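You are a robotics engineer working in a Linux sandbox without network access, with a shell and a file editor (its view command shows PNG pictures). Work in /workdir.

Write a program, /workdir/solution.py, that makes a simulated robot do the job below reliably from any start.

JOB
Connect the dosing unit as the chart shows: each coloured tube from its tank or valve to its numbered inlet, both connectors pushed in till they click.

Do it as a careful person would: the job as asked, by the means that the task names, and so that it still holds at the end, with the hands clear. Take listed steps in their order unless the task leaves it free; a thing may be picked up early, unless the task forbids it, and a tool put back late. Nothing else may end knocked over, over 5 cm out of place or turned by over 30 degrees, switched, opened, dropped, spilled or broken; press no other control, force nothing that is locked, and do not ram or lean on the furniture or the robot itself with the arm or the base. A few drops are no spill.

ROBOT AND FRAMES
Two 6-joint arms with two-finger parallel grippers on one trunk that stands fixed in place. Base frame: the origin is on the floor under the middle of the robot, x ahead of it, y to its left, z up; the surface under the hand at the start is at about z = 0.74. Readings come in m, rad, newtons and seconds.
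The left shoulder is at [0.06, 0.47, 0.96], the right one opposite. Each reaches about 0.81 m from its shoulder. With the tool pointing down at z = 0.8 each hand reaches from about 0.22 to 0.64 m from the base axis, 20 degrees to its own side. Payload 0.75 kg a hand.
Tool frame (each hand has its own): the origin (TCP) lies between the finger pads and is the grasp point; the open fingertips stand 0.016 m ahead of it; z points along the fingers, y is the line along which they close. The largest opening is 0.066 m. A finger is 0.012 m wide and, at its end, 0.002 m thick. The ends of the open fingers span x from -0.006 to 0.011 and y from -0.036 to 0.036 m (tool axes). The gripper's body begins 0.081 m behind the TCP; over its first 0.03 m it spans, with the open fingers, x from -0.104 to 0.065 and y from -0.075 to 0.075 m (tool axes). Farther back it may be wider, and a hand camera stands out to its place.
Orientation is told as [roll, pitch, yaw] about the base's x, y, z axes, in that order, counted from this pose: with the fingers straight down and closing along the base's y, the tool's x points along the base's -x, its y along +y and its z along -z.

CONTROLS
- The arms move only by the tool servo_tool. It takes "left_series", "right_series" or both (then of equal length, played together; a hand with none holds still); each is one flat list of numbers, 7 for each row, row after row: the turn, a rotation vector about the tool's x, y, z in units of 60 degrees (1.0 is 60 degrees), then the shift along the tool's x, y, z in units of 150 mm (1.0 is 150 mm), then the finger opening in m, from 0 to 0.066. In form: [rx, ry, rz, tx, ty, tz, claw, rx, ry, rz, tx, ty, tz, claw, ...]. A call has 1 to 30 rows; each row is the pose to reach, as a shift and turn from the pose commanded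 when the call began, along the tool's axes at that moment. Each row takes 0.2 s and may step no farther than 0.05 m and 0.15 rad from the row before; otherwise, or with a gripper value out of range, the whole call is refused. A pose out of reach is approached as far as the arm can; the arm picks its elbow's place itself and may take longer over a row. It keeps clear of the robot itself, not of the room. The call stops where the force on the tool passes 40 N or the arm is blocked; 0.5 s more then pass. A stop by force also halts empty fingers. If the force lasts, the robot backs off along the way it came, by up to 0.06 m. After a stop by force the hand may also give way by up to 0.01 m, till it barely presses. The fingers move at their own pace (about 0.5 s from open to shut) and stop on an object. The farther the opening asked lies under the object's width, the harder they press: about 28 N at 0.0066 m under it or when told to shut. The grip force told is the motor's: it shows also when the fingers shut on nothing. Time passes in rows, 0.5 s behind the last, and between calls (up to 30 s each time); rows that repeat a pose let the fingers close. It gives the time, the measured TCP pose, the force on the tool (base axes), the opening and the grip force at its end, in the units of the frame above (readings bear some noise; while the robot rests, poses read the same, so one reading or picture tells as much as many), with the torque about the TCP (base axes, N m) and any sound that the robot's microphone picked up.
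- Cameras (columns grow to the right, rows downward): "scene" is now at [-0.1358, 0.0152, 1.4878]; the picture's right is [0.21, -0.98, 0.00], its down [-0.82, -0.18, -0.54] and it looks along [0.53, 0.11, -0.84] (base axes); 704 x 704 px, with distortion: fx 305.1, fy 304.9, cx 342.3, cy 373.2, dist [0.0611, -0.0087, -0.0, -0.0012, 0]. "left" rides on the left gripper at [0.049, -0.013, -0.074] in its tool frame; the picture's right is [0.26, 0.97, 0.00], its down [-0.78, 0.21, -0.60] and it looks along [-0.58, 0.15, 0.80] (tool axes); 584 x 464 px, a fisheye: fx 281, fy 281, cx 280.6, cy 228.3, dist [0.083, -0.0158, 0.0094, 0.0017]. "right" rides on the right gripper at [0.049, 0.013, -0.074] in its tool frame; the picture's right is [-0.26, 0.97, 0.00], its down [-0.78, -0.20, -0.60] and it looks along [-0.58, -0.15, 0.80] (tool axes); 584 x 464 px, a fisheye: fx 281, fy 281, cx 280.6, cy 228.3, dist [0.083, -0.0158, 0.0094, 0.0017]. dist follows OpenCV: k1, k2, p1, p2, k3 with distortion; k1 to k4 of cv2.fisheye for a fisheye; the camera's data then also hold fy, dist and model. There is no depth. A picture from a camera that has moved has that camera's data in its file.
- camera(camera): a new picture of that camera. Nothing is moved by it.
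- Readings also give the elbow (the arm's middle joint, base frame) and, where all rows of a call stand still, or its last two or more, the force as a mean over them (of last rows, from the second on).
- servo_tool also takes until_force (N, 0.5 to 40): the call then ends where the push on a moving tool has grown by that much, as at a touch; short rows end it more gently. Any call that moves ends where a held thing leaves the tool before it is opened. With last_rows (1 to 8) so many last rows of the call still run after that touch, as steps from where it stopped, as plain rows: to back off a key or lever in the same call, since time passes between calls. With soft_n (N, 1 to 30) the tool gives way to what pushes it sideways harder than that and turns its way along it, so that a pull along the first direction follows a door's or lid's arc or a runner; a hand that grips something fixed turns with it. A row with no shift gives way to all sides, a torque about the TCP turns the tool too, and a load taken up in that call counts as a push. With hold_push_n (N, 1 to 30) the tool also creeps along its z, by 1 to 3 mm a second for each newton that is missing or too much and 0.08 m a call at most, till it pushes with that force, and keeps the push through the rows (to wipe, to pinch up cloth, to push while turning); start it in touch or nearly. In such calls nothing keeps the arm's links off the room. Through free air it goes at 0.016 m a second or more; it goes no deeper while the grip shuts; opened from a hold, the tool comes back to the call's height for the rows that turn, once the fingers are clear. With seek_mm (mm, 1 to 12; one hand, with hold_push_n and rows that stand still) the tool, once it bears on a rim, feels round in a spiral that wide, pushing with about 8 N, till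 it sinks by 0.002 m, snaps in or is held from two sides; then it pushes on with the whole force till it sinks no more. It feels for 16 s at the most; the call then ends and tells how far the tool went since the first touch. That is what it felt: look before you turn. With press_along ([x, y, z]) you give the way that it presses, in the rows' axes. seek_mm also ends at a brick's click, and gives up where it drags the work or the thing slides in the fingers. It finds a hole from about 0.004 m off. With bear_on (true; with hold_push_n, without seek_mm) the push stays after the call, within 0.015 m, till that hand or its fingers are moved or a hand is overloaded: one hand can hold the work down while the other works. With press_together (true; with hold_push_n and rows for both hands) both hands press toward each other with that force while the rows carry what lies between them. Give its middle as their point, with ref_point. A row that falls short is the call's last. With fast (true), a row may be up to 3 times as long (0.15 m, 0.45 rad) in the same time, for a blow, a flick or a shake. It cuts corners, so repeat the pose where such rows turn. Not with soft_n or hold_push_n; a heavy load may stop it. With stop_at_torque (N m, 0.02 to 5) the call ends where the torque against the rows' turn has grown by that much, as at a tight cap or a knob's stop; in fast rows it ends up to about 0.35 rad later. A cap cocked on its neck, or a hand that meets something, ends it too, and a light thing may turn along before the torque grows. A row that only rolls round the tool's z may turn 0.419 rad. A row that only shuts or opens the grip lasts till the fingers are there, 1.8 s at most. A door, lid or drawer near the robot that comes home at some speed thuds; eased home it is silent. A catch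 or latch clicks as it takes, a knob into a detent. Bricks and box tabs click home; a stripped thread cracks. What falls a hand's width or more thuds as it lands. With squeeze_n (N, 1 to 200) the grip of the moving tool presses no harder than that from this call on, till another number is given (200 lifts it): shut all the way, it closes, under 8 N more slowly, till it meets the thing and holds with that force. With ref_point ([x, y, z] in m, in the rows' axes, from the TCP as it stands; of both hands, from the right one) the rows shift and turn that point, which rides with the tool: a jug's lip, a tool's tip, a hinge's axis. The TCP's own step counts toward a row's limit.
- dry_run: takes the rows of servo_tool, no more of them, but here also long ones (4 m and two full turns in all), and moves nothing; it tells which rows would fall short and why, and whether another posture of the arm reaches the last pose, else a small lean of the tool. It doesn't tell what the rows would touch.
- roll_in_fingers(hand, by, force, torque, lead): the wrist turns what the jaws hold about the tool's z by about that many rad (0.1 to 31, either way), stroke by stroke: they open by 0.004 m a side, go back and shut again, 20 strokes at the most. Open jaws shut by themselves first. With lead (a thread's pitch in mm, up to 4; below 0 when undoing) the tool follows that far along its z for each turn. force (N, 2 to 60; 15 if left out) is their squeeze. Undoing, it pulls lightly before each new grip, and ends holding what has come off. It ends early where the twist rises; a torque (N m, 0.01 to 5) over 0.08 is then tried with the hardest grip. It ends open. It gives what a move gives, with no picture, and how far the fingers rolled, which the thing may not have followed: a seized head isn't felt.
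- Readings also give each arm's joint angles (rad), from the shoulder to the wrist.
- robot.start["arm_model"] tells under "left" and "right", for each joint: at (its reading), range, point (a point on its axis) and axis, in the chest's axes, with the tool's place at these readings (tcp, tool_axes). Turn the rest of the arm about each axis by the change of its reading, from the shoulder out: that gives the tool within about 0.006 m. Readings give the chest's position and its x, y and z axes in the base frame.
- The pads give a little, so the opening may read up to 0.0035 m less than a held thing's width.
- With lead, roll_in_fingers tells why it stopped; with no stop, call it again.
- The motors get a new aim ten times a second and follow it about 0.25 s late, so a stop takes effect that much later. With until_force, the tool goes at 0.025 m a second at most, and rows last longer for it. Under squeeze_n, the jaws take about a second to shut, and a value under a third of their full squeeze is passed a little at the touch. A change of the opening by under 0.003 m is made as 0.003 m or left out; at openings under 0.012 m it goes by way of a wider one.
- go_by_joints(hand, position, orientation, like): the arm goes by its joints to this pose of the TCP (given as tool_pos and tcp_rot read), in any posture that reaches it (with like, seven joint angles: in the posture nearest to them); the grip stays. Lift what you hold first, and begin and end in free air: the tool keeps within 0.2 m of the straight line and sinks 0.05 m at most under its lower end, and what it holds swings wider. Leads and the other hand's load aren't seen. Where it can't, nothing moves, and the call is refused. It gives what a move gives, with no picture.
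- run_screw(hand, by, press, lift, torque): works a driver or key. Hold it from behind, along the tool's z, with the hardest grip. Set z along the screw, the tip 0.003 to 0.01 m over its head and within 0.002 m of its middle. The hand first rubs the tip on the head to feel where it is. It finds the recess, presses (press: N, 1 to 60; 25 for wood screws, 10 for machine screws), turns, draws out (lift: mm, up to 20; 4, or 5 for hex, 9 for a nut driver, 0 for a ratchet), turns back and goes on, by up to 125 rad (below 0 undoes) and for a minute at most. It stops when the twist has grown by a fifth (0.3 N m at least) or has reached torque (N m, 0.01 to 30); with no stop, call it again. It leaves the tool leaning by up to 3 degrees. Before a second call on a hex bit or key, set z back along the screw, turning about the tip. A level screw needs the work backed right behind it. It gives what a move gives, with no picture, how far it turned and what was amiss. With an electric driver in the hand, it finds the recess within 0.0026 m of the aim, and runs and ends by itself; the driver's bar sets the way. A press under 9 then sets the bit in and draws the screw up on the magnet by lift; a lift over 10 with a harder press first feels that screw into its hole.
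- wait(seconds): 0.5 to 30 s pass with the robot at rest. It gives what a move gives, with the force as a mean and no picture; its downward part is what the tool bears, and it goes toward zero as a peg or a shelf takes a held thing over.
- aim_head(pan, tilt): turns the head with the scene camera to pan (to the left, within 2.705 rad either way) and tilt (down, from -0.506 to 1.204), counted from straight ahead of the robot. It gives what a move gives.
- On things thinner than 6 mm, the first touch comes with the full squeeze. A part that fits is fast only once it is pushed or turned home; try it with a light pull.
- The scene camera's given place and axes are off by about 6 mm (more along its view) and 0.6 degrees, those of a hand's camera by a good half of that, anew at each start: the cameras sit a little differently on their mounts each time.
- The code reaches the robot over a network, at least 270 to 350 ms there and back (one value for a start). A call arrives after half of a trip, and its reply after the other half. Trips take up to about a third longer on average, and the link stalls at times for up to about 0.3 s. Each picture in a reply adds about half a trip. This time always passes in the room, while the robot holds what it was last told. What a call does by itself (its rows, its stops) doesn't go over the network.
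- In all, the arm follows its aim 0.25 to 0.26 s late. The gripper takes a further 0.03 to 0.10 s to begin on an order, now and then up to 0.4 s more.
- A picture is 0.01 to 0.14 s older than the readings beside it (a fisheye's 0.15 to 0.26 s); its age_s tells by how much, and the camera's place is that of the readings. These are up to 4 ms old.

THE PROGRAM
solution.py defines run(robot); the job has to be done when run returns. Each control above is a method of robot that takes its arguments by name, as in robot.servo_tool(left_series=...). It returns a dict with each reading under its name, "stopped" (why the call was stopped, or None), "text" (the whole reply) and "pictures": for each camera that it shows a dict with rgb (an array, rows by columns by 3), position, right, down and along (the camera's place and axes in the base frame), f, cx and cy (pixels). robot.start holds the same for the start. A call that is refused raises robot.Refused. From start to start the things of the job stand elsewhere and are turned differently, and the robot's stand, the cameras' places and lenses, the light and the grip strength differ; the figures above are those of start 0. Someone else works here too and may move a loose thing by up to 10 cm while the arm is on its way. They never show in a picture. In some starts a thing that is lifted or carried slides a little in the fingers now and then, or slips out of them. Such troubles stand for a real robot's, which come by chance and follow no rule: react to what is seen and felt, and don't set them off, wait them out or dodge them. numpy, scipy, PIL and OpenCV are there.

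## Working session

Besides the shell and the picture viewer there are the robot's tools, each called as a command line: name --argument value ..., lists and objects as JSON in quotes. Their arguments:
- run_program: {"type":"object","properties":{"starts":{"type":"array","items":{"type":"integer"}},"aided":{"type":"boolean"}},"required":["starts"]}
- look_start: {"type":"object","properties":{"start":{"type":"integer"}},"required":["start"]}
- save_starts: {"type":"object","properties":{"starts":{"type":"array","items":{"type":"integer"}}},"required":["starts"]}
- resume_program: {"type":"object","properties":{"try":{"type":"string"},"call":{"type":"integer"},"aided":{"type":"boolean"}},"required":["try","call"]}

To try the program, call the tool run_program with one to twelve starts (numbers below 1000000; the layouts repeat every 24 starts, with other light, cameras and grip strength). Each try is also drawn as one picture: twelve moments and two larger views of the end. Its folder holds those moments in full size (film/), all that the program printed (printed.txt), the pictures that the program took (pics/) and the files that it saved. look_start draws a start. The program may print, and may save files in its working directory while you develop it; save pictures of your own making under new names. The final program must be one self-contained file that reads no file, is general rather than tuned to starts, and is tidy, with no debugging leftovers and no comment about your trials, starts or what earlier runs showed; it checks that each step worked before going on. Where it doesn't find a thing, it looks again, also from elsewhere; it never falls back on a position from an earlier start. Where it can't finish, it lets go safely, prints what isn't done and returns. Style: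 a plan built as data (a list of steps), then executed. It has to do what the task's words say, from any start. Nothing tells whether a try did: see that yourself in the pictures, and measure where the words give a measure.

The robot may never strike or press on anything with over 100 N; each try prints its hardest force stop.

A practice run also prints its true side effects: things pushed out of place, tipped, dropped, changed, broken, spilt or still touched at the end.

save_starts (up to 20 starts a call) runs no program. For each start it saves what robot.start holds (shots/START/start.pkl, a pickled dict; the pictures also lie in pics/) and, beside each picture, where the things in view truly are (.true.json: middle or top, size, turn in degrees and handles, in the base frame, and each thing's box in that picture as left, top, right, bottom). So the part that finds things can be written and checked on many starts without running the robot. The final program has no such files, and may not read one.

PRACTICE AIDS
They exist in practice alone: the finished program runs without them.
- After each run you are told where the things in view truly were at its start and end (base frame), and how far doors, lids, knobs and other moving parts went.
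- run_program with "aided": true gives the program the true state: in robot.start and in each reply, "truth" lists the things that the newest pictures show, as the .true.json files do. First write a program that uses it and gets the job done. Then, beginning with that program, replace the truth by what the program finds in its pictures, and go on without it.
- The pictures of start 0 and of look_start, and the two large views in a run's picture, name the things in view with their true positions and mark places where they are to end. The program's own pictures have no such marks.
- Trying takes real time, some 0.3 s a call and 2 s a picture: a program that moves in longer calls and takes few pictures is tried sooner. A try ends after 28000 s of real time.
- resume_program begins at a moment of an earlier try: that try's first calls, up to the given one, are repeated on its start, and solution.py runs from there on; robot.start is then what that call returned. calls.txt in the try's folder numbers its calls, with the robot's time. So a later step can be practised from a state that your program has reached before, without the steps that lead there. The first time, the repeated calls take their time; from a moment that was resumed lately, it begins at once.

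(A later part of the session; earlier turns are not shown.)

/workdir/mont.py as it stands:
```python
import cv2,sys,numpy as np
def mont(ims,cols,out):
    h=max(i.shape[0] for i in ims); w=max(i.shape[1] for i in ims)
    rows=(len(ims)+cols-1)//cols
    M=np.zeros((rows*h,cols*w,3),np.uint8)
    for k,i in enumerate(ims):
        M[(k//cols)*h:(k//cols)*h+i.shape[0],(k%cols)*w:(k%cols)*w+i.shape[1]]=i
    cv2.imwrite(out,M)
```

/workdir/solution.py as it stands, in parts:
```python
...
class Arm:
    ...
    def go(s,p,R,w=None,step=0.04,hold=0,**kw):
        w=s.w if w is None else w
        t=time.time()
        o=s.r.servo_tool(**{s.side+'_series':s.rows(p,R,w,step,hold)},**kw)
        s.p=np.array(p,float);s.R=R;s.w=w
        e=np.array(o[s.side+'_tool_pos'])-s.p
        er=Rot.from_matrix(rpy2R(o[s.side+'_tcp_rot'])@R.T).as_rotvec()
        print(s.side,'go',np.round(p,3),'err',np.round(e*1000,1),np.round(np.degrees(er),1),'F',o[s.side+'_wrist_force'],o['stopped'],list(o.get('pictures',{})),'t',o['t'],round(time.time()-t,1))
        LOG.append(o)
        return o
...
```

View /workdir/v/a.png

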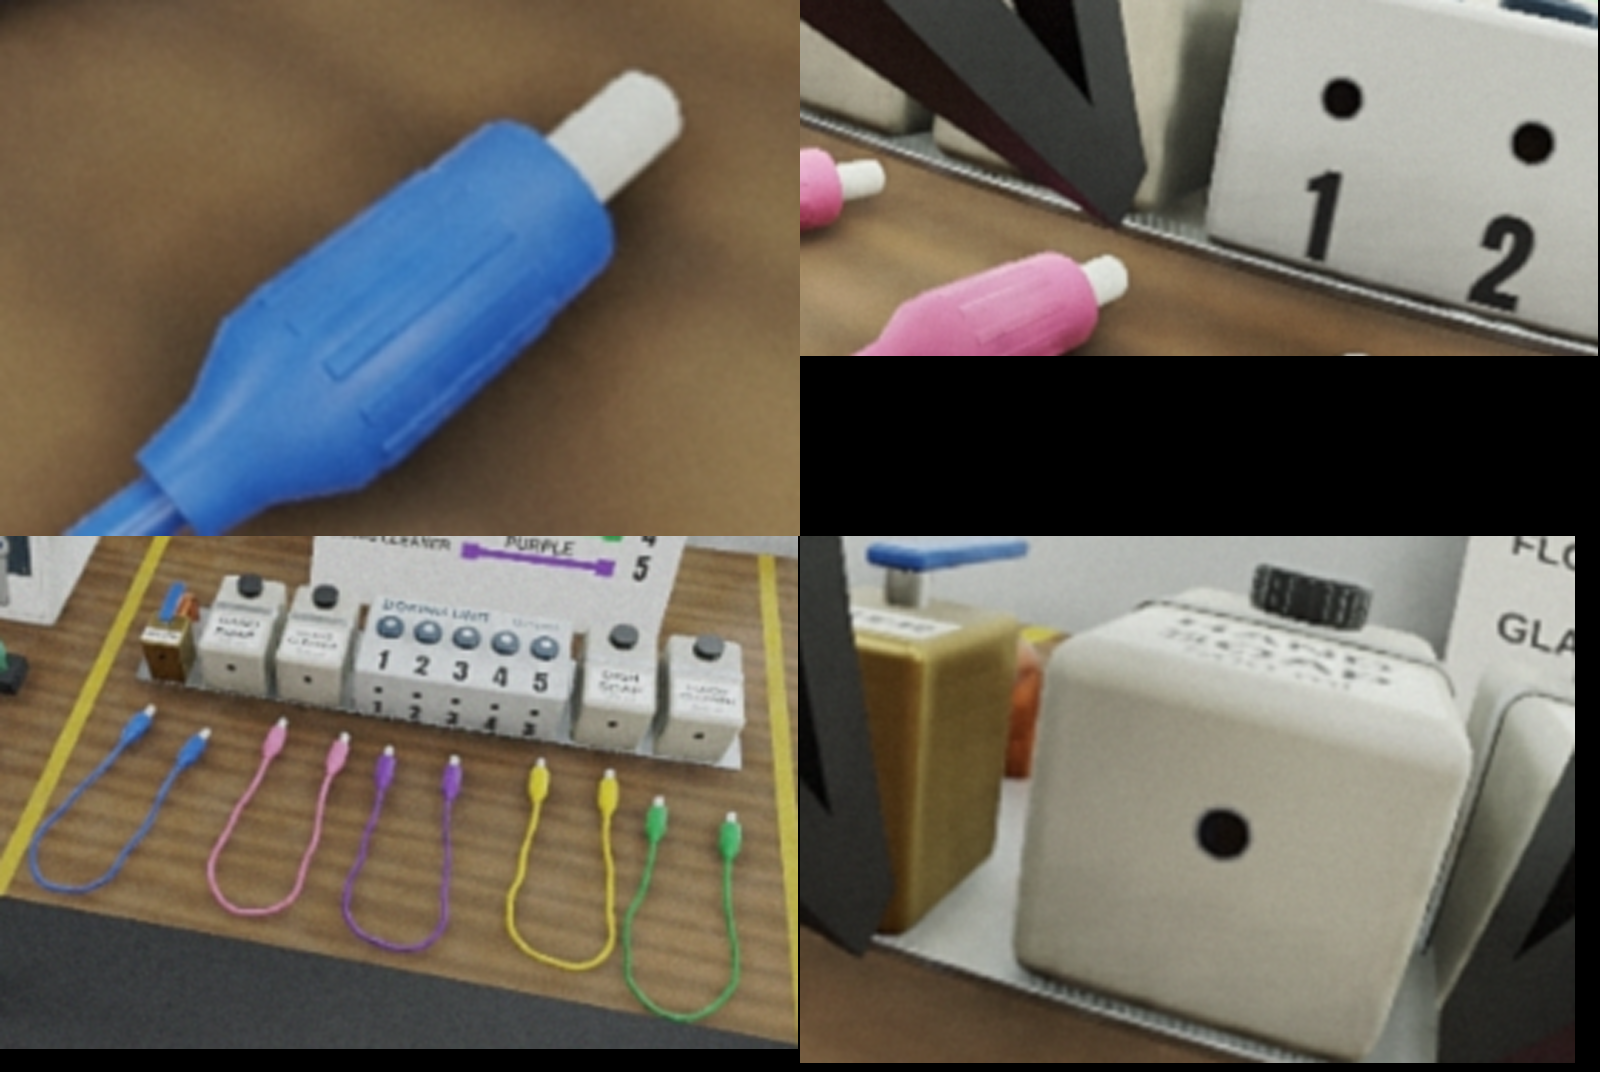

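```bash
cd /workdir; cat > vis0.py <<'E'
import numpy as np, cv2, pickle
from scipy.spatial.transform import Rotation as Rot
from scipy.optimize import least_squares
from scipy import ndimage as ndi
class Cam:
    def __init__(s,p):
        s.rgb=p['rgb'];s.pos=np.array(p['position'],float)
        M=np.array([p['right'],p['down'],p['along']],float).T
        u,_,v=np.linalg.svd(M);s.R=u@v
        s.f=np.array([p['f'],p.get('fy',p['f'])]);s.c=np.array([p['cx'],p['cy']]);s.k=np.array(p['dist'],float);s.fish=p.get('model')=='fisheye'
        s.img=s.rgb.astype(np.float32)
    def pc(s,X):
        X=np.asarray(X,float)
        if s.fish:
            r=np.hypot(X[...,0],X[...,1])+1e-12;t=np.arctan2(r,X[...,2]);t2=t*t;k=s.k
            td=t*(1+t2*(k[0]+t2*(k[1]+t2*(k[2]+t2*k[3]))))
            return X[...,:2]*(td/r)[...,None]*s.f+s.c
        x=X[...,0]/X[...,2];y=X[...,1]/X[...,2];r2=x*x+y*y;k=s.k
        g=1+r2*(k[0]+r2*(k[1]+r2*k[4]))
        return np.stack([x*g+2*k[2]*x*y+k[3]*(r2+2*x*x),y*g+k[2]*(r2+2*y*y)+2*k[3]*x*y],-1)*s.f+s.c
    def proj(s,X): return s.pc((np.asarray(X)-s.pos)@s.R)
    def rayc(s,uv):
        q=(np.asarray(uv,float)-s.c)/s.f
        if s.fish:
            td=np.linalg.norm(q,axis=-1)+1e-12;t=td.copy();k=s.k
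            for _ in range(12):
                t2=t*t;t=td/(1+t2*(k[0]+t2*(k[1]+t2*(k[2]+t2*k[3]))))
            return np.concatenate([q*(np.sin(t)/td)[...,None],np.cos(t)[...,None]],-1)
        x=q.copy()
        for _ in range(15):
            X=np.concatenate([x,np.ones_like(x[...,:1])],-1);x=x+q-(s.pc(X)-s.c)/s.f
        X=np.concatenate([x,np.ones_like(x[...,:1])],-1)
        return X/np.linalg.norm(X,axis=-1,keepdims=True)
    def ray(s,uv): return s.rayc(uv)@s.R.T
    def sample(s,uv):
        uv=uv.astype(np.float32)
        return cv2.remap(s.img,uv[...,0],uv[...,1],cv2.INTER_LINEAR,borderMode=cv2.BORDER_REPLICATE)
# profile knots (s,r), rear to tip
PROF=np.array([[-29,4.2],[-25,4.2],[-15,8.0],[14,8.0],[14.01,3.6],[28,3.6],[29,3.0]])*1e-3
def outline(eye,C,a,prof):
    """param of silhouette points: (knot coordinate, phi, is_rim)"""
    out=[]
    e1=(C-eye)-a*((C-eye)@a);rho=np.linalg.norm(e1);e1/=rho;e2=np.cross(a,e1)
    for i in range(len(prof)-1):
        ds=prof[i+1,0]-prof[i,0]
        if ds<5e-4: continue
        sl=(prof[i+1,1]-prof[i,1])/ds;n=max(1,int(ds/0.0015))
        for t in (np.arange(n)+.5)/n:
            s,r=prof[i]*(1-t)+prof[i+1]*t
            cs=(sl*(a@(C-eye)+s)-r)/rho
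            if abs(cs)<1:
                for sg in(-1,1): out.append((i+t,sg*np.arccos(cs),0))
    for i in range(len(prof)):
        n=int(prof[i,1]*2*np.pi/0.0012)
        out+=[(i,ph,1) for ph in np.arange(n)/n*2*np.pi]
    o=np.array(out)
    P=pts(eye,C,a,prof,o)
    d=P-eye;L=np.linalg.norm(d,axis=1);d/=L[:,None]
    off=np.concatenate([-np.geomspace(.06,2e-4,40),np.geomspace(2e-4,.06,40)])
    Q=P[:,None]+d[:,None]*off[None,:,None]-C
    s=Q@a;rr=np.linalg.norm(Q-s[...,None]*a,axis=-1)
    ins=np.minimum(np.interp(s,prof[:,0],prof[:,1])-rr,np.minimum(s-prof[0,0],prof[-1,0]-s))>2e-5
    body=o[:,0]<3.5
    insb=ins&(s<prof[3,0])
    keep=np.where(body,~insb.any(1)&~(ins&(off<0)).any(1),~ins.any(1))
    return o[keep]
def pts(eye,C,a,prof,o):
    e1=(C-eye)-a*((C-eye)@a);e1/=np.linalg.norm(e1);e2=np.cross(a,e1)
    k=np.arange(len(prof));s=np.interp(o[:,0],k,prof[:,0]);r=np.interp(o[:,0],k,prof[:,1])
    return C+s[:,None]*a+r[:,None]*(np.cos(o[:,1])[:,None]*e1+np.sin(o[:,1])[:,None]*e2)
def normals(cam,C,a,prof,o):
    uv=cam.proj(pts(cam.pos,C,a,prof,o))
    o2=o.copy();o2[:,0]+=1e-3*(1-o[:,2]);o2[:,1]+=1e-3*o[:,2]
    t=cam.proj(pts(cam.pos,C,a,prof,o2))-uv;n=np.stack([t[:,1],-t[:,0]],1);n/=np.linalg.norm(n,axis=1,keepdims=True)+1e-12
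    s=np.interp(o[:,0],np.arange(len(prof)),prof[:,0])
    n*=np.sign(((uv-cam.proj(C+s[:,None]*a))*n).sum(1))[:,None]
    return uv,n
def edges(cam,uv,n,rng):
    t=np.arange(-rng-2,rng+2.01,.5)
    S=cam.sample(uv[:,None]+n[:,None]*t[None,:,None])
    L=np.log(S+12);ch=L-L.mean(-1,keepdims=True)*0.75
    g=np.linalg.norm(ndi.gaussian_filter1d(ch,1.5,axis=1,order=1),axis=-1)
    j=g[:,4:-4].argmax(1)+4;i=np.arange(len(uv))
    idx=np.clip(j[:,None]+np.arange(-4,5),0,len(t)-1);W=S[i[:,None],idx]
    d=W[:,0]-W[:,-1];fr=((W-W[:,-1:])*d[:,None]).sum(-1)/((d*d).sum(-1)[:,None]+1e-6)
    pos=t[j]-2+0.5*(fr.sum(1)-.5)
    ok=(np.linalg.norm(d,axis=1)>25)&(uv[:,0]>6)&(uv[:,1]>6)&(uv[:,0]<cam.img.shape[1]-7)&(uv[:,1]<cam.img.shape[0]-7)&(W.max(-1).min(1)>55)
    return uv+n*pos[:,None],ok
E
cat > ba0.py <<'E'
from vis0 import *
from mont import mont
L=pickle.load(open('runs/003_start0/log.pkl','rb'))
import json
T=[x for x in json.load(open('shots/0/pics/000_scene.true.json'))['things'] if 'connector' in x['name']]
CON=[(x['name'].split()[0],np.array(x['centre'])+[0,0,.0003],np.array([np.cos(np.radians(x['yaw']+90)),np.sin(np.radians(x['yaw']+90)),0])) for x in T]
cams=[Cam(p) for o in L for c,p in o['pictures'].items() if c!='scene']
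HUE=dict(blue=106,pink=168,purple=140,yellow=26,green=68)
def masks(cam):
    h=cv2.cvtColor(cv2.GaussianBlur(cam.rgb,(0,0),1),cv2.COLOR_RGB2HSV).astype(int)
    return {k:((np.abs((h[...,0]-v+90)%180-90)<(5 if k=='yellow' else 12))&(h[...,1]>(140 if k=='yellow' else 60))&(h[...,2]>80)).astype(np.float32) for k,v in HUE.items()}
from scipy.optimize import minimize
def coarse(cam):
    m=masks(cam);m={k:ndi.distance_transform_edt(v)-ndi.distance_transform_edt(1-v).clip(0,25)*.5 for k,v in m.items()}
    p0,R0=cam.pos.copy(),cam.R.copy()
    def f(x):
        cam.pos=p0+x[:3]*.01;cam.R=Rot.from_rotvec(x[3:]*.05).as_matrix()@R0
        sc=0
        for c,C,a in CON:
            uv=cam.proj(C+np.linspace(-.018,.008,6)[:,None]*a)
            sc+=ndi.map_coordinates(m[c],uv.T[::-1],order=1,mode='nearest').sum()
        return -sc+(x**2).sum()*3
    best=min((minimize(f,np.r_[0,0,0,np.random.randn(3)*.7],method='Powell') for _ in range(4)),key=lambda r:r.fun)
    f(best.x)
def fit(cam,prof,rngs):
    for rng in rngs:
        obs=[]
        for c,C,a in CON:
            o=outline(cam.pos,C,a,prof);o=o[~((o[:,0]==0)&(np.abs(np.sin(o[:,1]))<.8))]
            uv,n=normals(cam,C,a,prof,o);e,ok=edges(cam,uv,n,rng)
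            if ok.mean()>.5: obs.append((C,a,o[ok],n[ok],e[ok],CON.index((c,C,a)) if 0 else [i for i,q in enumerate(CON) if q[1] is C][0]))
        p0,R0=cam.pos.copy(),cam.R.copy()
        def f(x):
            cam.pos=p0+x[:3];cam.R=Rot.from_rotvec(x[3:]).as_matrix()@R0
            return np.concatenate([((cam.proj(pts(cam.pos,C,a,prof,o))-e)*n).sum(1) for C,a,o,n,e,_ in obs])
        r=least_squares(f,np.zeros(6),loss='cauchy',f_scale=max(.5,rng/5),x_scale=[.001]*3+[.01]*3);res=f(r.x)
    return obs,np.median(np.abs(res))
if __name__=='__main__':
    nom=[(c.pos.copy(),c.R.copy()) for c in cams]
    prof=PROF.copy()
    for c in cams: coarse(c);fit(c,prof,[10,8,6,4,3])
    for it in range(4):
        O=[fit(c,prof,[3,2])[0] for c in cams]
        P0=[(c.pos.copy(),c.R.copy()) for c in cams];pr0=prof.copy();C0=list(CON)
        TR=np.array([x['centre'] for x in T])
        def f(x):
            global prof
            prof=pr0.copy();prof[:6,0]+=x[[0,1,2,3,3,4]];prof[6,0]+=x[5];prof[:,1]+=x[[6,7,8,8,9,9,10]]
            for i,(c,C,a) in enumerate(C0):
                y=x[11+3*i:14+3*i];CON[i]=(c,C+[y[0],y[1],0],Rot.from_rotvec([0,0,y[2]]).apply(a))
            r=[(np.array([q[1] for q in CON])-TR)[:,:2].ravel()/0.0003*.5,[(prof[0,0]+prof[6,0])/1e-4]]
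            for k,(cam,obs) in enumerate(zip(cams,O)):
                y=x[41+6*k:47+6*k];cam.pos=P0[k][0]+y[:3];cam.R=Rot.from_rotvec(y[3:]).as_matrix()@P0[k][1]
                r+=[((cam.proj(pts(cam.pos,CON[i][1],CON[i][2],prof,o))-e)*n).sum(1) for _,_,o,n,e,i in obs]
            return np.concatenate(r)
        r=least_squares(f,np.zeros(41+6*len(cams)),loss='cauchy',f_scale=.5,x_scale=1e-3,max_nfev=8);res=f(r.x)
        print(np.round(prof*1e3,2).tolist(),np.median(np.abs(res)))
    ims=[]
    for c,(p,R) in zip(cams,nom):
        obs,m=fit(c,prof,[2])
        print(np.round((c.pos-p)*1e3,1),np.round(np.degrees(Rot.from_matrix(c.R@R.T).as_rotvec()),1),round(m,2),len(obs))
        im=c.rgb[...,::-1].copy()
        for C,a,o,n,e,_ in obs:
            for q in c.proj(pts(c.pos,C,a,prof,o)): im[int(q[1]+.5),int(q[0]+.5)]=(0,0,255)
        ims.append(cv2.rotate(im,cv2.ROTATE_180)[230:])
    mont(ims,3,'v/a.png');pickle.dump((cams,prof,CON),open('ba0.pkl','wb'))
E
time python3 ba0.py
```

```text
[[-27.58, 3.56], [-22.8, 4.66], [-14.4, 8.67], [13.92, 8.67], [13.93, 4.09], [29.05, 4.09], [29.68, 3.68]] 0.21379620882608247
[[-28.46, 3.81], [-22.54, 5.19], [-15.71, 8.7], [12.81, 8.7], [12.82, 4.11], [28.01, 4.11], [28.62, 3.68]] 0.19296917188421298
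[[-28.57, 3.84], [-22.63, 5.11], [-15.94, 8.7], [12.69, 8.7], [12.7, 4.11], [27.92, 4.11], [28.57, 3.61]] 0.1901824521387491
[[-28.58, 3.89], [-22.68, 5.1], [-16.05, 8.7], [12.63, 8.7], [12.64, 4.11], [27.88, 4.11], [28.58, 3.5]] 0.1910428502000168
[ 2.8  5.5 -3.2] [-1.8  1.1  2.6] 0.16 6
[ 4.4  5.8 -3.5] [-1.8  0.7  2.9] 0.18 4
[ 3.6  5.7 -3.7] [-1.8  0.4  2.9] 0.23 3
[ 3.8  5.7 -3. ] [-1.8  0.9  2.8] 0.22 4
[ 3.7  6.2 -2.7] [-1.7  1.1  2.7] 0.22 5
[ 3.4  6.1 -2.9] [-1.9  1.2  2.6] 0.23 3
[ 4.8  7.  -2.6] [-2.   1.1  2.6] 0.25 4
[ 1.6  4.9 -1.9] [-1.4  1.1  2.6] 0.21 3
[-2.8  0.2 -0.1] [-3.1 -2.6  5. ] 0.15 8
[-4.4  1.   0.4] [-3.2 -2.2  5.6] 0.18 5
[-5.1  1.2 -0.1] [-3.4 -2.4  5.5] 0.22 4
[-4.7  1.2 -0.2] [-3.3 -3.   4.4] 0.19 4
[-4.2  1.2 -0.1] [-3.  -2.7  4.7] 0.21 6
real	0m48.911s
user	0m53.216s
sys	0m0.426s
```

View /workdir/v/a.png

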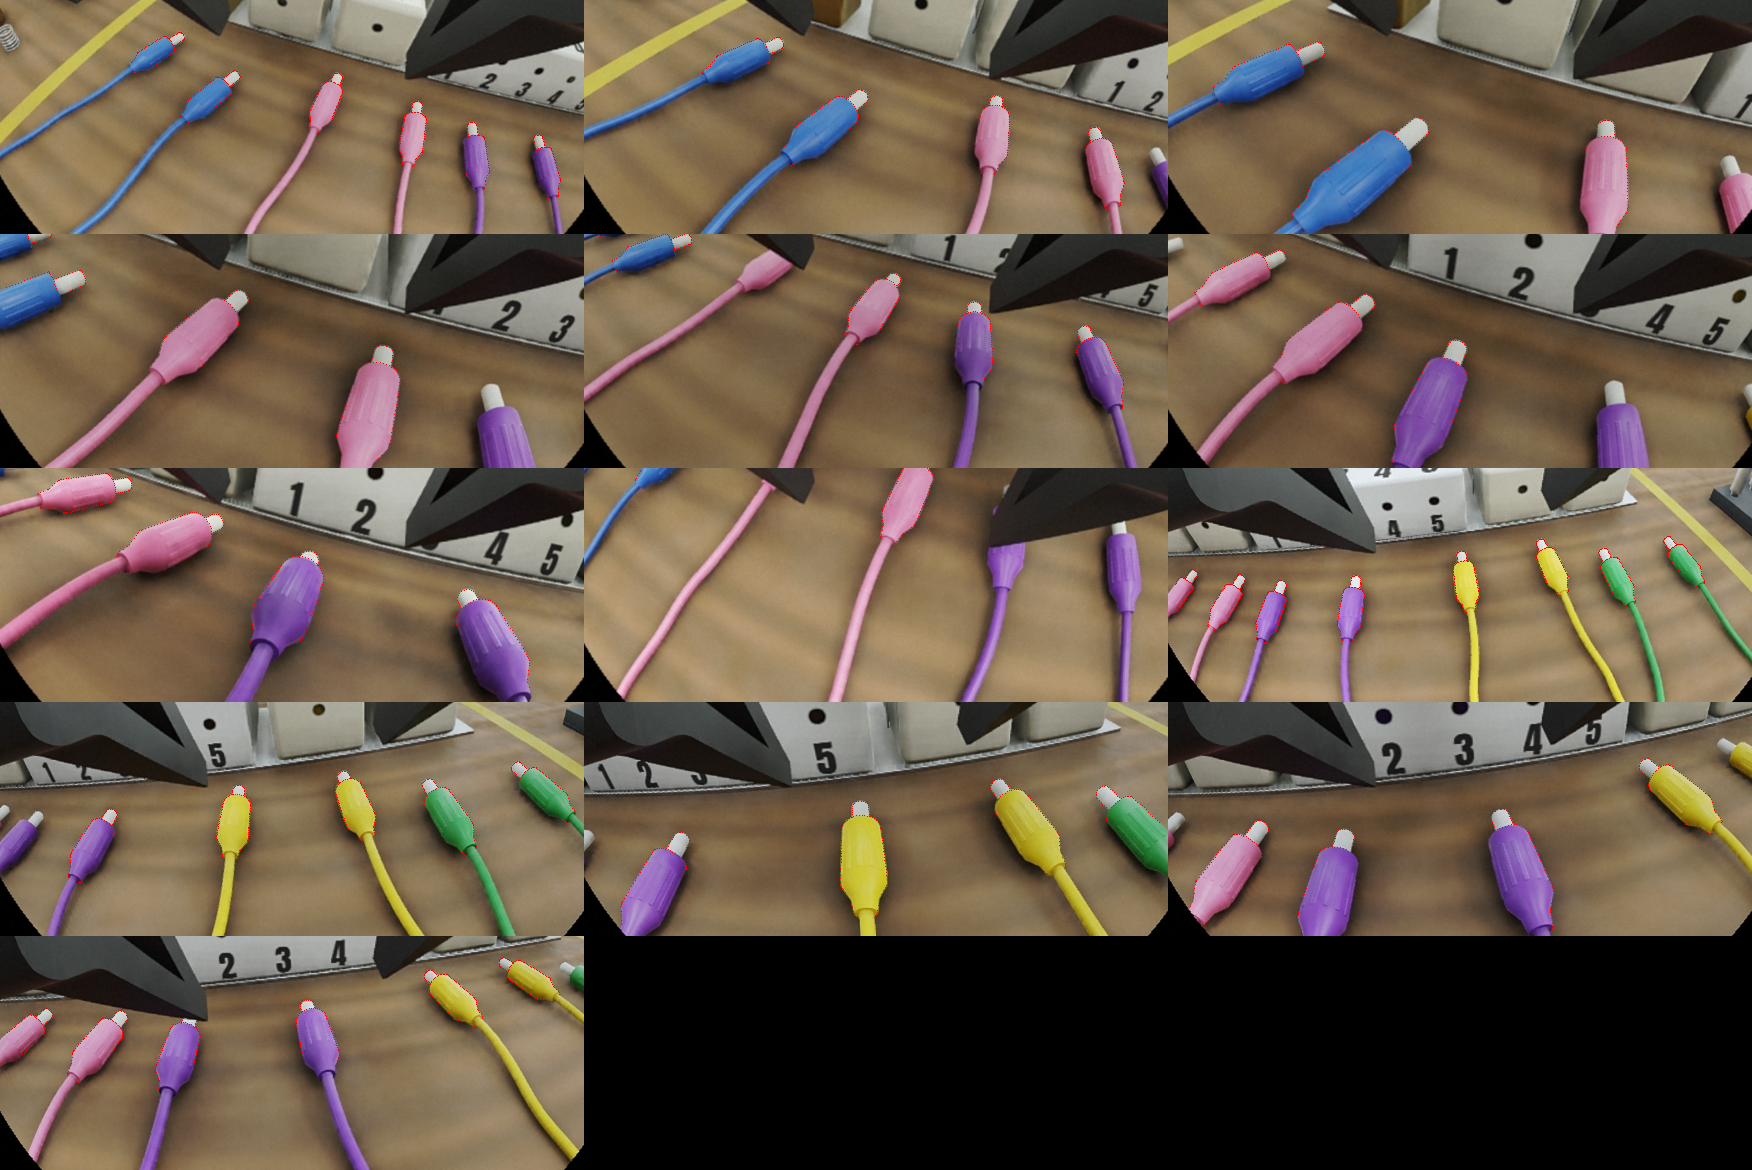

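```bash
cd /workdir; cat > tri.py <<'E'
from vis0 import *
from mont import mont
cams,prof,CON=pickle.load(open('ba0.pkl','rb'))
def blobs(cam):
    g=cam.img.mean(-1);bg=cv2.morphologyEx(g,cv2.MORPH_CLOSE,np.ones((25,25)));d=1-g/(bg+1)
    lab,n=ndi.label((d>.5)&(bg>60));out=[]
    for i,sl in enumerate(ndi.find_objects(lab)):
        yy,xx=np.nonzero(lab[sl]==i+1)
        if not 20<len(xx)<500: continue
        ev=np.linalg.eigvalsh(np.cov(xx,yy))
        if len(xx)/(4*np.pi*np.sqrt(ev.prod()))>.93 and ev[0]/ev[1]>.25: out.append((xx.mean()+sl[1].start,yy.mean()+sl[0].start,len(xx)))
    return np.array(out)
obs=[]
for k,c in enumerate(cams):
    for b in blobs(c):
        d=c.ray(b[:2]);P=c.pos+d*(0.555-c.pos[0])/d[0]
        if .765<P[2]<.795 and abs(P[1])<.4: obs.append((P[1],k,d,b))
obs.sort(key=lambda o:o[0]);G=[[obs[0]]]
for o in obs[1:]:
    if o[0]-G[-1][-1][0]>.015: G.append([])
    G[-1].append(o)
for g in G:
    A=sum(np.eye(3)-np.outer(o[2],o[2]) for o in g);b=sum((np.eye(3)-np.outer(o[2],o[2]))@cams[o[1]].pos for o in g)
    if len(g)<2: print('one',g[0][0]);continue
    P=np.linalg.solve(A,b)
    print(np.round(P*1e3,1),len(g),[round(np.linalg.norm(cams[o[1]].proj(P)-o[3][:2]),1) for o in g],[round(2e3*np.sqrt(o[3][2]/np.pi/o[2][0])*np.linalg.norm(P-cams[o[1]].pos)/285,1) for o in g])
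ims=[]
for k in [1,3,4,5,9,11,12]:
    c=cams[k];Y,Z=np.meshgrid(np.arange(.36,-.30,-.0004),np.arange(.83,.735,-.0004))
    ims.append(c.sample(c.proj(np.stack([Y*0+.555,Y,Z],-1)))[...,::-1].astype(np.uint8))
mont(ims,1,'v/b.png')
E
python3 tri.py | sed 's/np.float64//g'
```

```text
[ 527.3 -248.8  785.4] 2 [(0.3), (0.5)] [(10.1), (10.0)]
one -0.196191659888249
one -0.16416810846838079
[527.2 -80.1 785. ] 2 [(0.1), (0.1)] [(10.6), (9.9)]
[526.4 -78.5 785.6] 2 [(0.2), (0.1)] [(9.2), (9.0)]
[525.8 -36.8 785.7] 2 [(0.2), (0.2)] [(9.0), (8.9)]
[527.1   5.1 785.3] 2 [(0.0), (0.0)] [(9.0), (8.9)]
[558.7  49.3 774.7] 6 [(12.1), (11.3), (6.9), (4.9), (7.8), (11.3)] [(9.3), (10.7), (11.1), (10.5), (11.2), (12.4)]
[526.   89.  785.7] 4 [(0.2), (0.2), (0.0), (0.1)] [(9.2), (8.8), (8.7), (8.9)]
[526.  167.8 785.7] 3 [(0.2), (0.1), (0.2)] [(8.6), (8.6), (8.9)]
[520.  253.8 788.4] 2 [(0.0), (0.0)] [(8.2), (8.3)]
one 0.3489769525847025
```

```bash
cd /workdir; sed -i 's/0\.555/0.526/; s/+\.555/+.526/; s/\[1,3,4,5,9,11,12\]/[1,3,5,9,12]/' tri.py; python3 tri.py | sed 's/np.float64//g'
```

```text
[ 527.3 -248.8  785.4] 2 [(0.3), (0.5)] [(10.1), (10.0)]
[ 525.5 -159.8  786.1] 3 [(0.3), (0.2), (0.2)] [(10.1), (8.7), (8.7)]
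[525.7 -78.7 785.7] 5 [(0.2), (0.8), (0.2), (0.5), (0.2)] [(10.5), (9.8), (9.0), (9.2), (9.0)]
[525.2 -36.6 785.9] 4 [(0.3), (0.3), (0.1), (0.2)] [(10.1), (8.9), (8.9), (8.8)]
[525.4   5.2 785.8] 3 [(0.1), (0.1), (0.2)] [(9.5), (8.8), (8.9)]
[527.   47.3 785.4] 5 [(0.7), (0.4), (0.1), (0.2), (0.6)] [(8.9), (9.0), (9.0), (9.2), (8.0)]
[525.8  89.  785.8] 5 [(0.1), (0.1), (0.1), (0.1), (0.3)] [(10.2), (8.8), (8.7), (8.9), (9.2)]
[525.7 167.7 785.8] 4 [(0.0), (0.1), (0.2), (0.2)] [(8.5), (8.6), (8.6), (8.9)]
[525.7 254.3 786. ] 3 [(0.1), (0.1), (0.2)] [(8.5), (8.5), (8.7)]
one 0.3338398943322471
```

View /workdir/v/b.png

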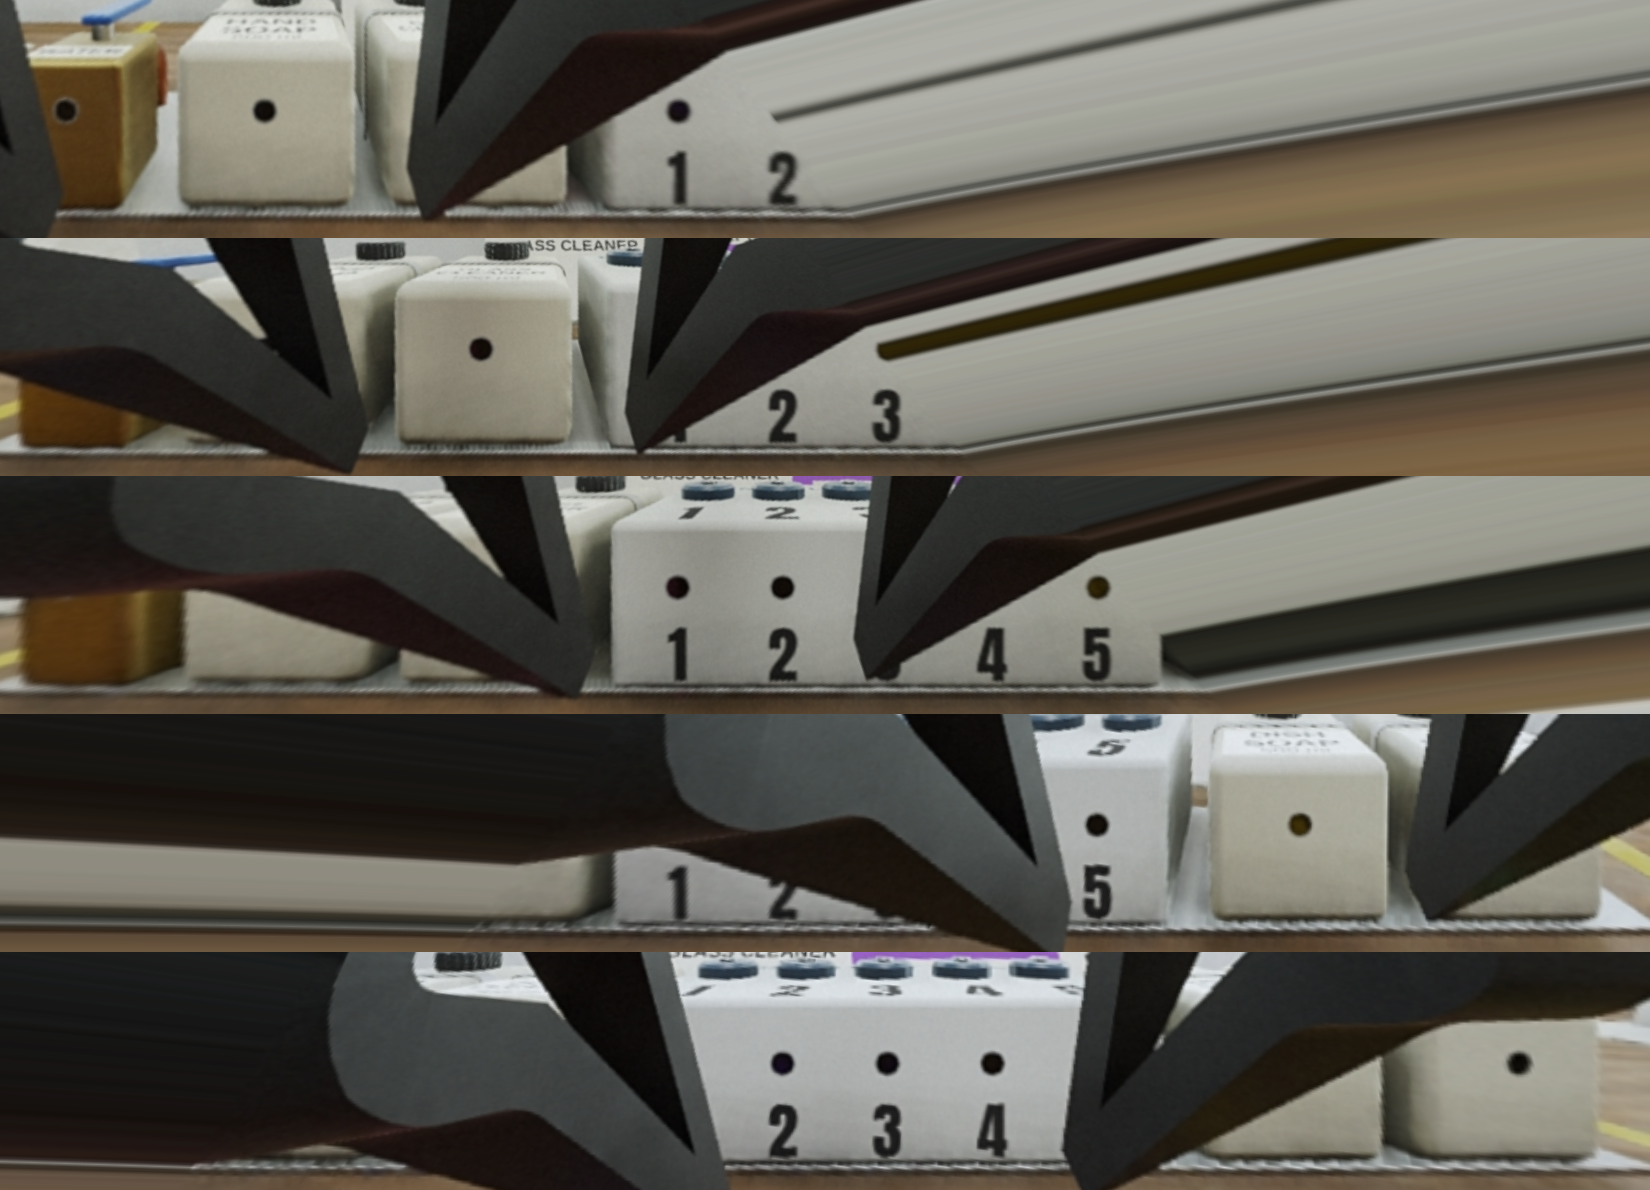

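```bash
cd /workdir
cat > solution.py <<'E'
import numpy as np, pickle, time
from scipy.spatial.transform import Rotation as Rot
R0=np.diag([-1.,1,-1])
def rpy2R(r): return Rot.from_euler('xyz',r).as_matrix()@R0
def ori(pitch,yaw=0): return Rot.from_euler('xyz',[0,-np.radians(pitch),np.radians(yaw)]).as_matrix()@R0
LOG=[]
class Arm:
    def __init__(s,robot,side):
        s.r=robot;s.side=side;s.p=np.array(robot.start[side+'_tool_pos']);s.R=rpy2R(robot.start[side+'_tcp_rot']);s.w=0.066
    def rows(s,p,R,w,step=0.04,hold=0):
        d=s.R.T@(np.array(p)-s.p); rv=Rot.from_matrix(s.R.T@R).as_rotvec()
        n=int(max(1,np.ceil(np.linalg.norm(d)/step),np.ceil(np.linalg.norm(rv)/0.13)))
        out=[]
        for k in list(range(1,n+1))+[n]*hold:
            out+=list(rv*k/n/np.radians(60))+list(d*k/n/0.15)+[w]
        return [float(x) for x in out]
    def go(s,p,R=None,w=None,step=0.04,hold=0,**kw):
        w=s.w if w is None else w
        R=s.R if R is None else R
        o=s.r.servo_tool(**{s.side+'_series':s.rows(p,R,w,step,hold)},**kw)
        s.p=np.array(p,float);s.R=R;s.w=w
        s.mp=np.array(o[s.side+'_tool_pos']);s.mR=rpy2R(o[s.side+'_tcp_rot'])
        er=Rot.from_matrix(s.mR@R.T).as_rotvec()
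        print(s.side,'go',np.round(p,4),'err',np.round((s.mp-s.p)*1000,1),np.round(np.degrees(er),1),'F',o[s.side+'_wrist_force'],'w',o[s.side+'_gripper_width'],o[s.side+'_gripper_force'],o['stopped'],'t',o['t'])
        ex=[l for l in o['text'].split('\n') if not l.startswith(('left','right','chest','head','t:'))]
        if ex: print('    ',ex,[k for k in o if not k.startswith(('left','right','chest','head'))])
        LOG.append(o)
        return o
    def reach(s,p,R=None,n=3,**kw):
        s.go(p,R,**kw)
        for _ in range(n):
            e=np.array(p)-s.mp
            if np.linalg.norm(e)<.001: break
            s.go(s.p+e*.9)
def run(robot):
    L=Arm(robot,'left');Rr=Arm(robot,'right')
    def pic(c):
        o=robot.camera(camera=c);LOG.append(o);return o
    def conn(o,col,near):
        t=min((x for x in o['truth'] if x['name']==col+' connector'),key=lambda x:np.linalg.norm(np.array(x['centre'])-near))
        print('   truth',t['centre'],t['yaw']+90,t['tilt'],t['foot_top_z']);return t
    D=Rot.from_rotvec(np.radians([-1.8,1,2.7])).as_matrix();d=np.array([2.3,7.9,-4.9])*1e-3
    Rr.go([0.3,-0.4,0.95],ori(0))
    for C,yaw,P,H in [(np.array([.466,.192,.7485]),-6,25,np.array([.5257,.2543,.7858])),(None,0,15,np.array([.5257,.005,.7858]))]:
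        if C is None:
            t=conn(pic('scene'),'pink',[.45,.1,.75]);C=np.array(t['centre']);yaw=t['yaw']+90
        a=np.array([np.cos(np.radians(yaw)),np.sin(np.radians(yaw)),0])
        G=C-a*.007+[0,0,.0115]-d;RG=D.T@ori(P,yaw)
        L.go(G+[0,0,.08],RG,w=.036);pic('left')
        L.go(G+[0,0,.03]);pic('left')
        L.reach(G+[0,0,.004],step=.01);pic('left')
        o=L.go(G+[0,0,-.008],step=.004,until_force=4);pic('left')
        L.p=L.mp.copy()
        L.go(L.p,hold=1)
        L.go(L.p+[0,0,.002]);pic('left')
        L.go(L.p,w=0,hold=3);conn(pic('left'),'pink',C)
        L.go(L.p+[-.01,0,.05]);conn(pic('left'),'pink',C)
        goal=H-[.029+.03,0,0]
        L.go(goal+[-.007,0,.0115]-d,D.T@ori(P,0))
        for gap,n in [(.03,3),(.012,2),(.005,2)]:
            for i in range(n):
                t=conn(pic('left'),'pink',H)
                L.go(L.p+H-[.029+gap,0,0]-t['centre'],hold=1)
        conn(pic('left'),'pink',H)
        o=L.go(L.p,hold=9,hold_push_n=20,seek_mm=5,press_along=[float(x) for x in L.R.T@D.T@[1,0,0]])
        print(o['text'])
        conn(pic('left'),'pink',H)
        L.p=L.mp.copy()
        L.go(L.p,hold=1)
        L.go(L.p,w=.028,hold=2);conn(pic('left'),'pink',H)
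        L.go(L.p+[-.02,0,.05]);conn(pic('left'),'pink',H)
        L.go([0.35,0.4,0.9],ori(10))
    pic('scene')
    pickle.dump(LOG,open('log.pkl','wb'))
E
```

```text
(no output)
```

run_program --starts '[0]' --aided true

```text
start 0: the program ran to its end; ended at 108 s after 85 calls; force stops 0; side effects: none; picture: runs/004_start0/film.png
truly, at the start (base frame, m): green tube middle [0.308, -0.241, 0.743]; green connector middle [0.439, -0.217, 0.748], turned -95.0 degrees; green connector middle [0.432, -0.289, 0.748], turned -95.0 degrees; pink tube middle [0.335, 0.169, 0.743]; pink connector middle [0.466, 0.192, 0.748], turned -96.0 degrees; pink connector middle [0.459, 0.121, 0.748], turned -96.0 degrees; blue tube middle [0.322, 0.347, 0.743]; blue connector middle [0.455, 0.346, 0.748], turned -106.0 degrees; blue connector middle [0.435, 0.277, 0.748], turned -106.0 degrees; yellow tube middle [0.337, -0.13, 0.743]; yellow connector middle [0.465, -0.096, 0.748], turned -91.0 degrees; yellow connector middle [0.464, -0.168, 0.748], turned -91.0 degrees; purple tube middle [0.322, 0.029, 0.743]; purple connector middle [0.45, 0.067, 0.748], turned -89.0 degrees; purple connector middle [0.451, -0.005, 0.748], turned -89.0 degrees; return spring middle [0.386, 0.51, 0.751], turned -90.0 degrees
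truly, at the end (base frame, m): green tube middle [0.308, -0.241, 0.743]; green connector middle [0.439, -0.217, 0.748], turned -95.0 degrees; green connector middle [0.432, -0.289, 0.748], turned -95.0 degrees; pink tube middle [0.384, 0.155, 0.755]; pink connector middle [0.506, 0.254, 0.785], turned -88.0 degrees; pink connector middle [0.488, 0.008, 0.749], turned -129.0 degrees; blue tube middle [0.322, 0.347, 0.743]; blue connector middle [0.455, 0.346, 0.748], turned -106.0 degrees; blue connector middle [0.435, 0.277, 0.748], turned -106.0 degrees; yellow tube middle [0.337, -0.13, 0.743]; yellow connector middle [0.465, -0.096, 0.748], turned -91.0 degrees; yellow connector middle [0.464, -0.168, 0.748], turned -91.0 degrees; purple tube middle [0.322, 0.03, 0.743]; purple connector middle [0.45, 0.067, 0.748], turned -92.0 degrees; purple connector middle [0.451, -0.005, 0.748], turned -89.0 degrees; cup peg middle [0.416, -0.431, 0.792], turned -90.0 degrees
   truth [0.464, 0.01, 0.771] 2.0 90 [0.762, 0.78]
left go [ 0.4702 -0.0019  0.8184] err [-0.2  2.3 -9.8] [1.4 3.5 1.2] F [-2.7, 3.6, 1.2] w 0.0156 27.8 None t 79.6
   truth [0.479, 0.002, 0.798] 2.0 91 [0.789, 0.807]
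left go [0.4759 0.0011 0.8062] err [ -0.7   4.3 -15.5] [1.3 3.6 1.2] F [2.0, -2.7, -0.2] w 0.0156 28.2 None t 81.4
   truth [0.484, 0.007, 0.78] 2.0 91 [0.771, 0.789]
left go [ 0.4836 -0.0009  0.812 ] err [ -7.7   5.4 -18.5] [1.  3.4 1.2] F [-4.6, 4.9, 0.5] w 0.0156 27.8 None t 83.0
   truth [0.484, 0.006, 0.783] 2.0 91 [0.774, 0.792]
left go [ 0.4913 -0.0019  0.8148] err [-16.1   8.3 -27.5] [1.5 3.8 0.9] F [3.5, -4.7, -1.9] w 0.0156 27.9 None t 84.8
   truth [0.483, 0.01, 0.771] 1.0 90 [0.762, 0.779]
left go [ 0.4913 -0.0019  0.8148] err [-13.3   9.7 -26.8] [1.3 3.5 1.1] F [0.9, -1.4, -0.5] w 0.0156 27.9 None t 98.2
t: 98.2
left_tool_pos: [0.478, 0.0078, 0.788]
left_tcp_rot: [0.054, -0.216, -0.042]
left_wrist_force: [0.9, -1.4, -0.5]
left_mean force: [1.84, -2.34, -0.86]
left_moment: [0.02, 0.03, -0.06]
left_gripper_width: 0.0156
left_gripper_force: 27.9
left_joint angles: [0.899, 1.236, 0.0, 0.401, -0.201, 1.408, 0.885]
left_elbow: [0.249, 0.2331, 1.0031]
left hand out of reach, approached as far as the arm can: row 1, 2, 3, 4, 5, 6, 7, 8, 9, 10 (row 1: joint 2 at its end (1 is at the shoulder); short by 0.0 m and 0.0 rad)
right_tool_pos: [0.3012, -0.4007, 0.9495]
right_tcp_rot: [0.005, 0.012, 0.004]
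right_wrist_force: [0.1, 0.0, 0.2]
right_mean force: [-0.12, 0.07, 0.05]
right_moment: [0.0, 0.02, 0.01]
right_gripper_width: 0.066
right_gripper_force: 0.1
right_joint angles: [0.272, -0.272, 0.0, 2.241, 0.009, 1.185, 0.264]
right_elbow: [0.037, -0.476, 1.265]
left joints allow a turn about the tool's z of: [3.84, -2.094]
chest position: [0.0, 0.0001, 0.9601]
chest axes: [[1.0, 0.0, 0.0], [0.0, 1.0, 0.0], [0.0, 0.0, 1.0]]
head pan, tilt: [0.211, 1.002]
   truth [0.486, 0.009, 0.777] 1.0 91 [0.768, 0.786]
left go [0.478  0.0078 0.788 ] err [0.  0.  0.1] [1.3 3.5 1.1] F [1.3, -1.7, -1.4] w 0.0156 27.9 None t 100.2
left go [0.478  0.0078 0.788 ] err [ 2.1 -2.3  8.3] [0.8 3.1 1.2] F [-1.0, 1.3, 1.6] w 0.0276 0.0 None t 101.9
   truth [0.488, 0.008, 0.749] -39.0 87 [0.739, 0.759]
left go [0.458  0.0078 0.838 ] err [ 5.8 -3.6 -7.6] [1.6 3.7 0.9] F [6.2, -8.0, -1.2] w 0.0276 0.2 None t 103.8
   truth [0.488, 0.008, 0.749] -39.0 87 [0.739, 0.759]
left go [0.35 0.4  0.9 ] err [ 1.4 -8.6 18.7] [0.3 3.  1.1] F [3.2, -1.6, -1.1] w 0.0276 0.1 None t 107.5
```

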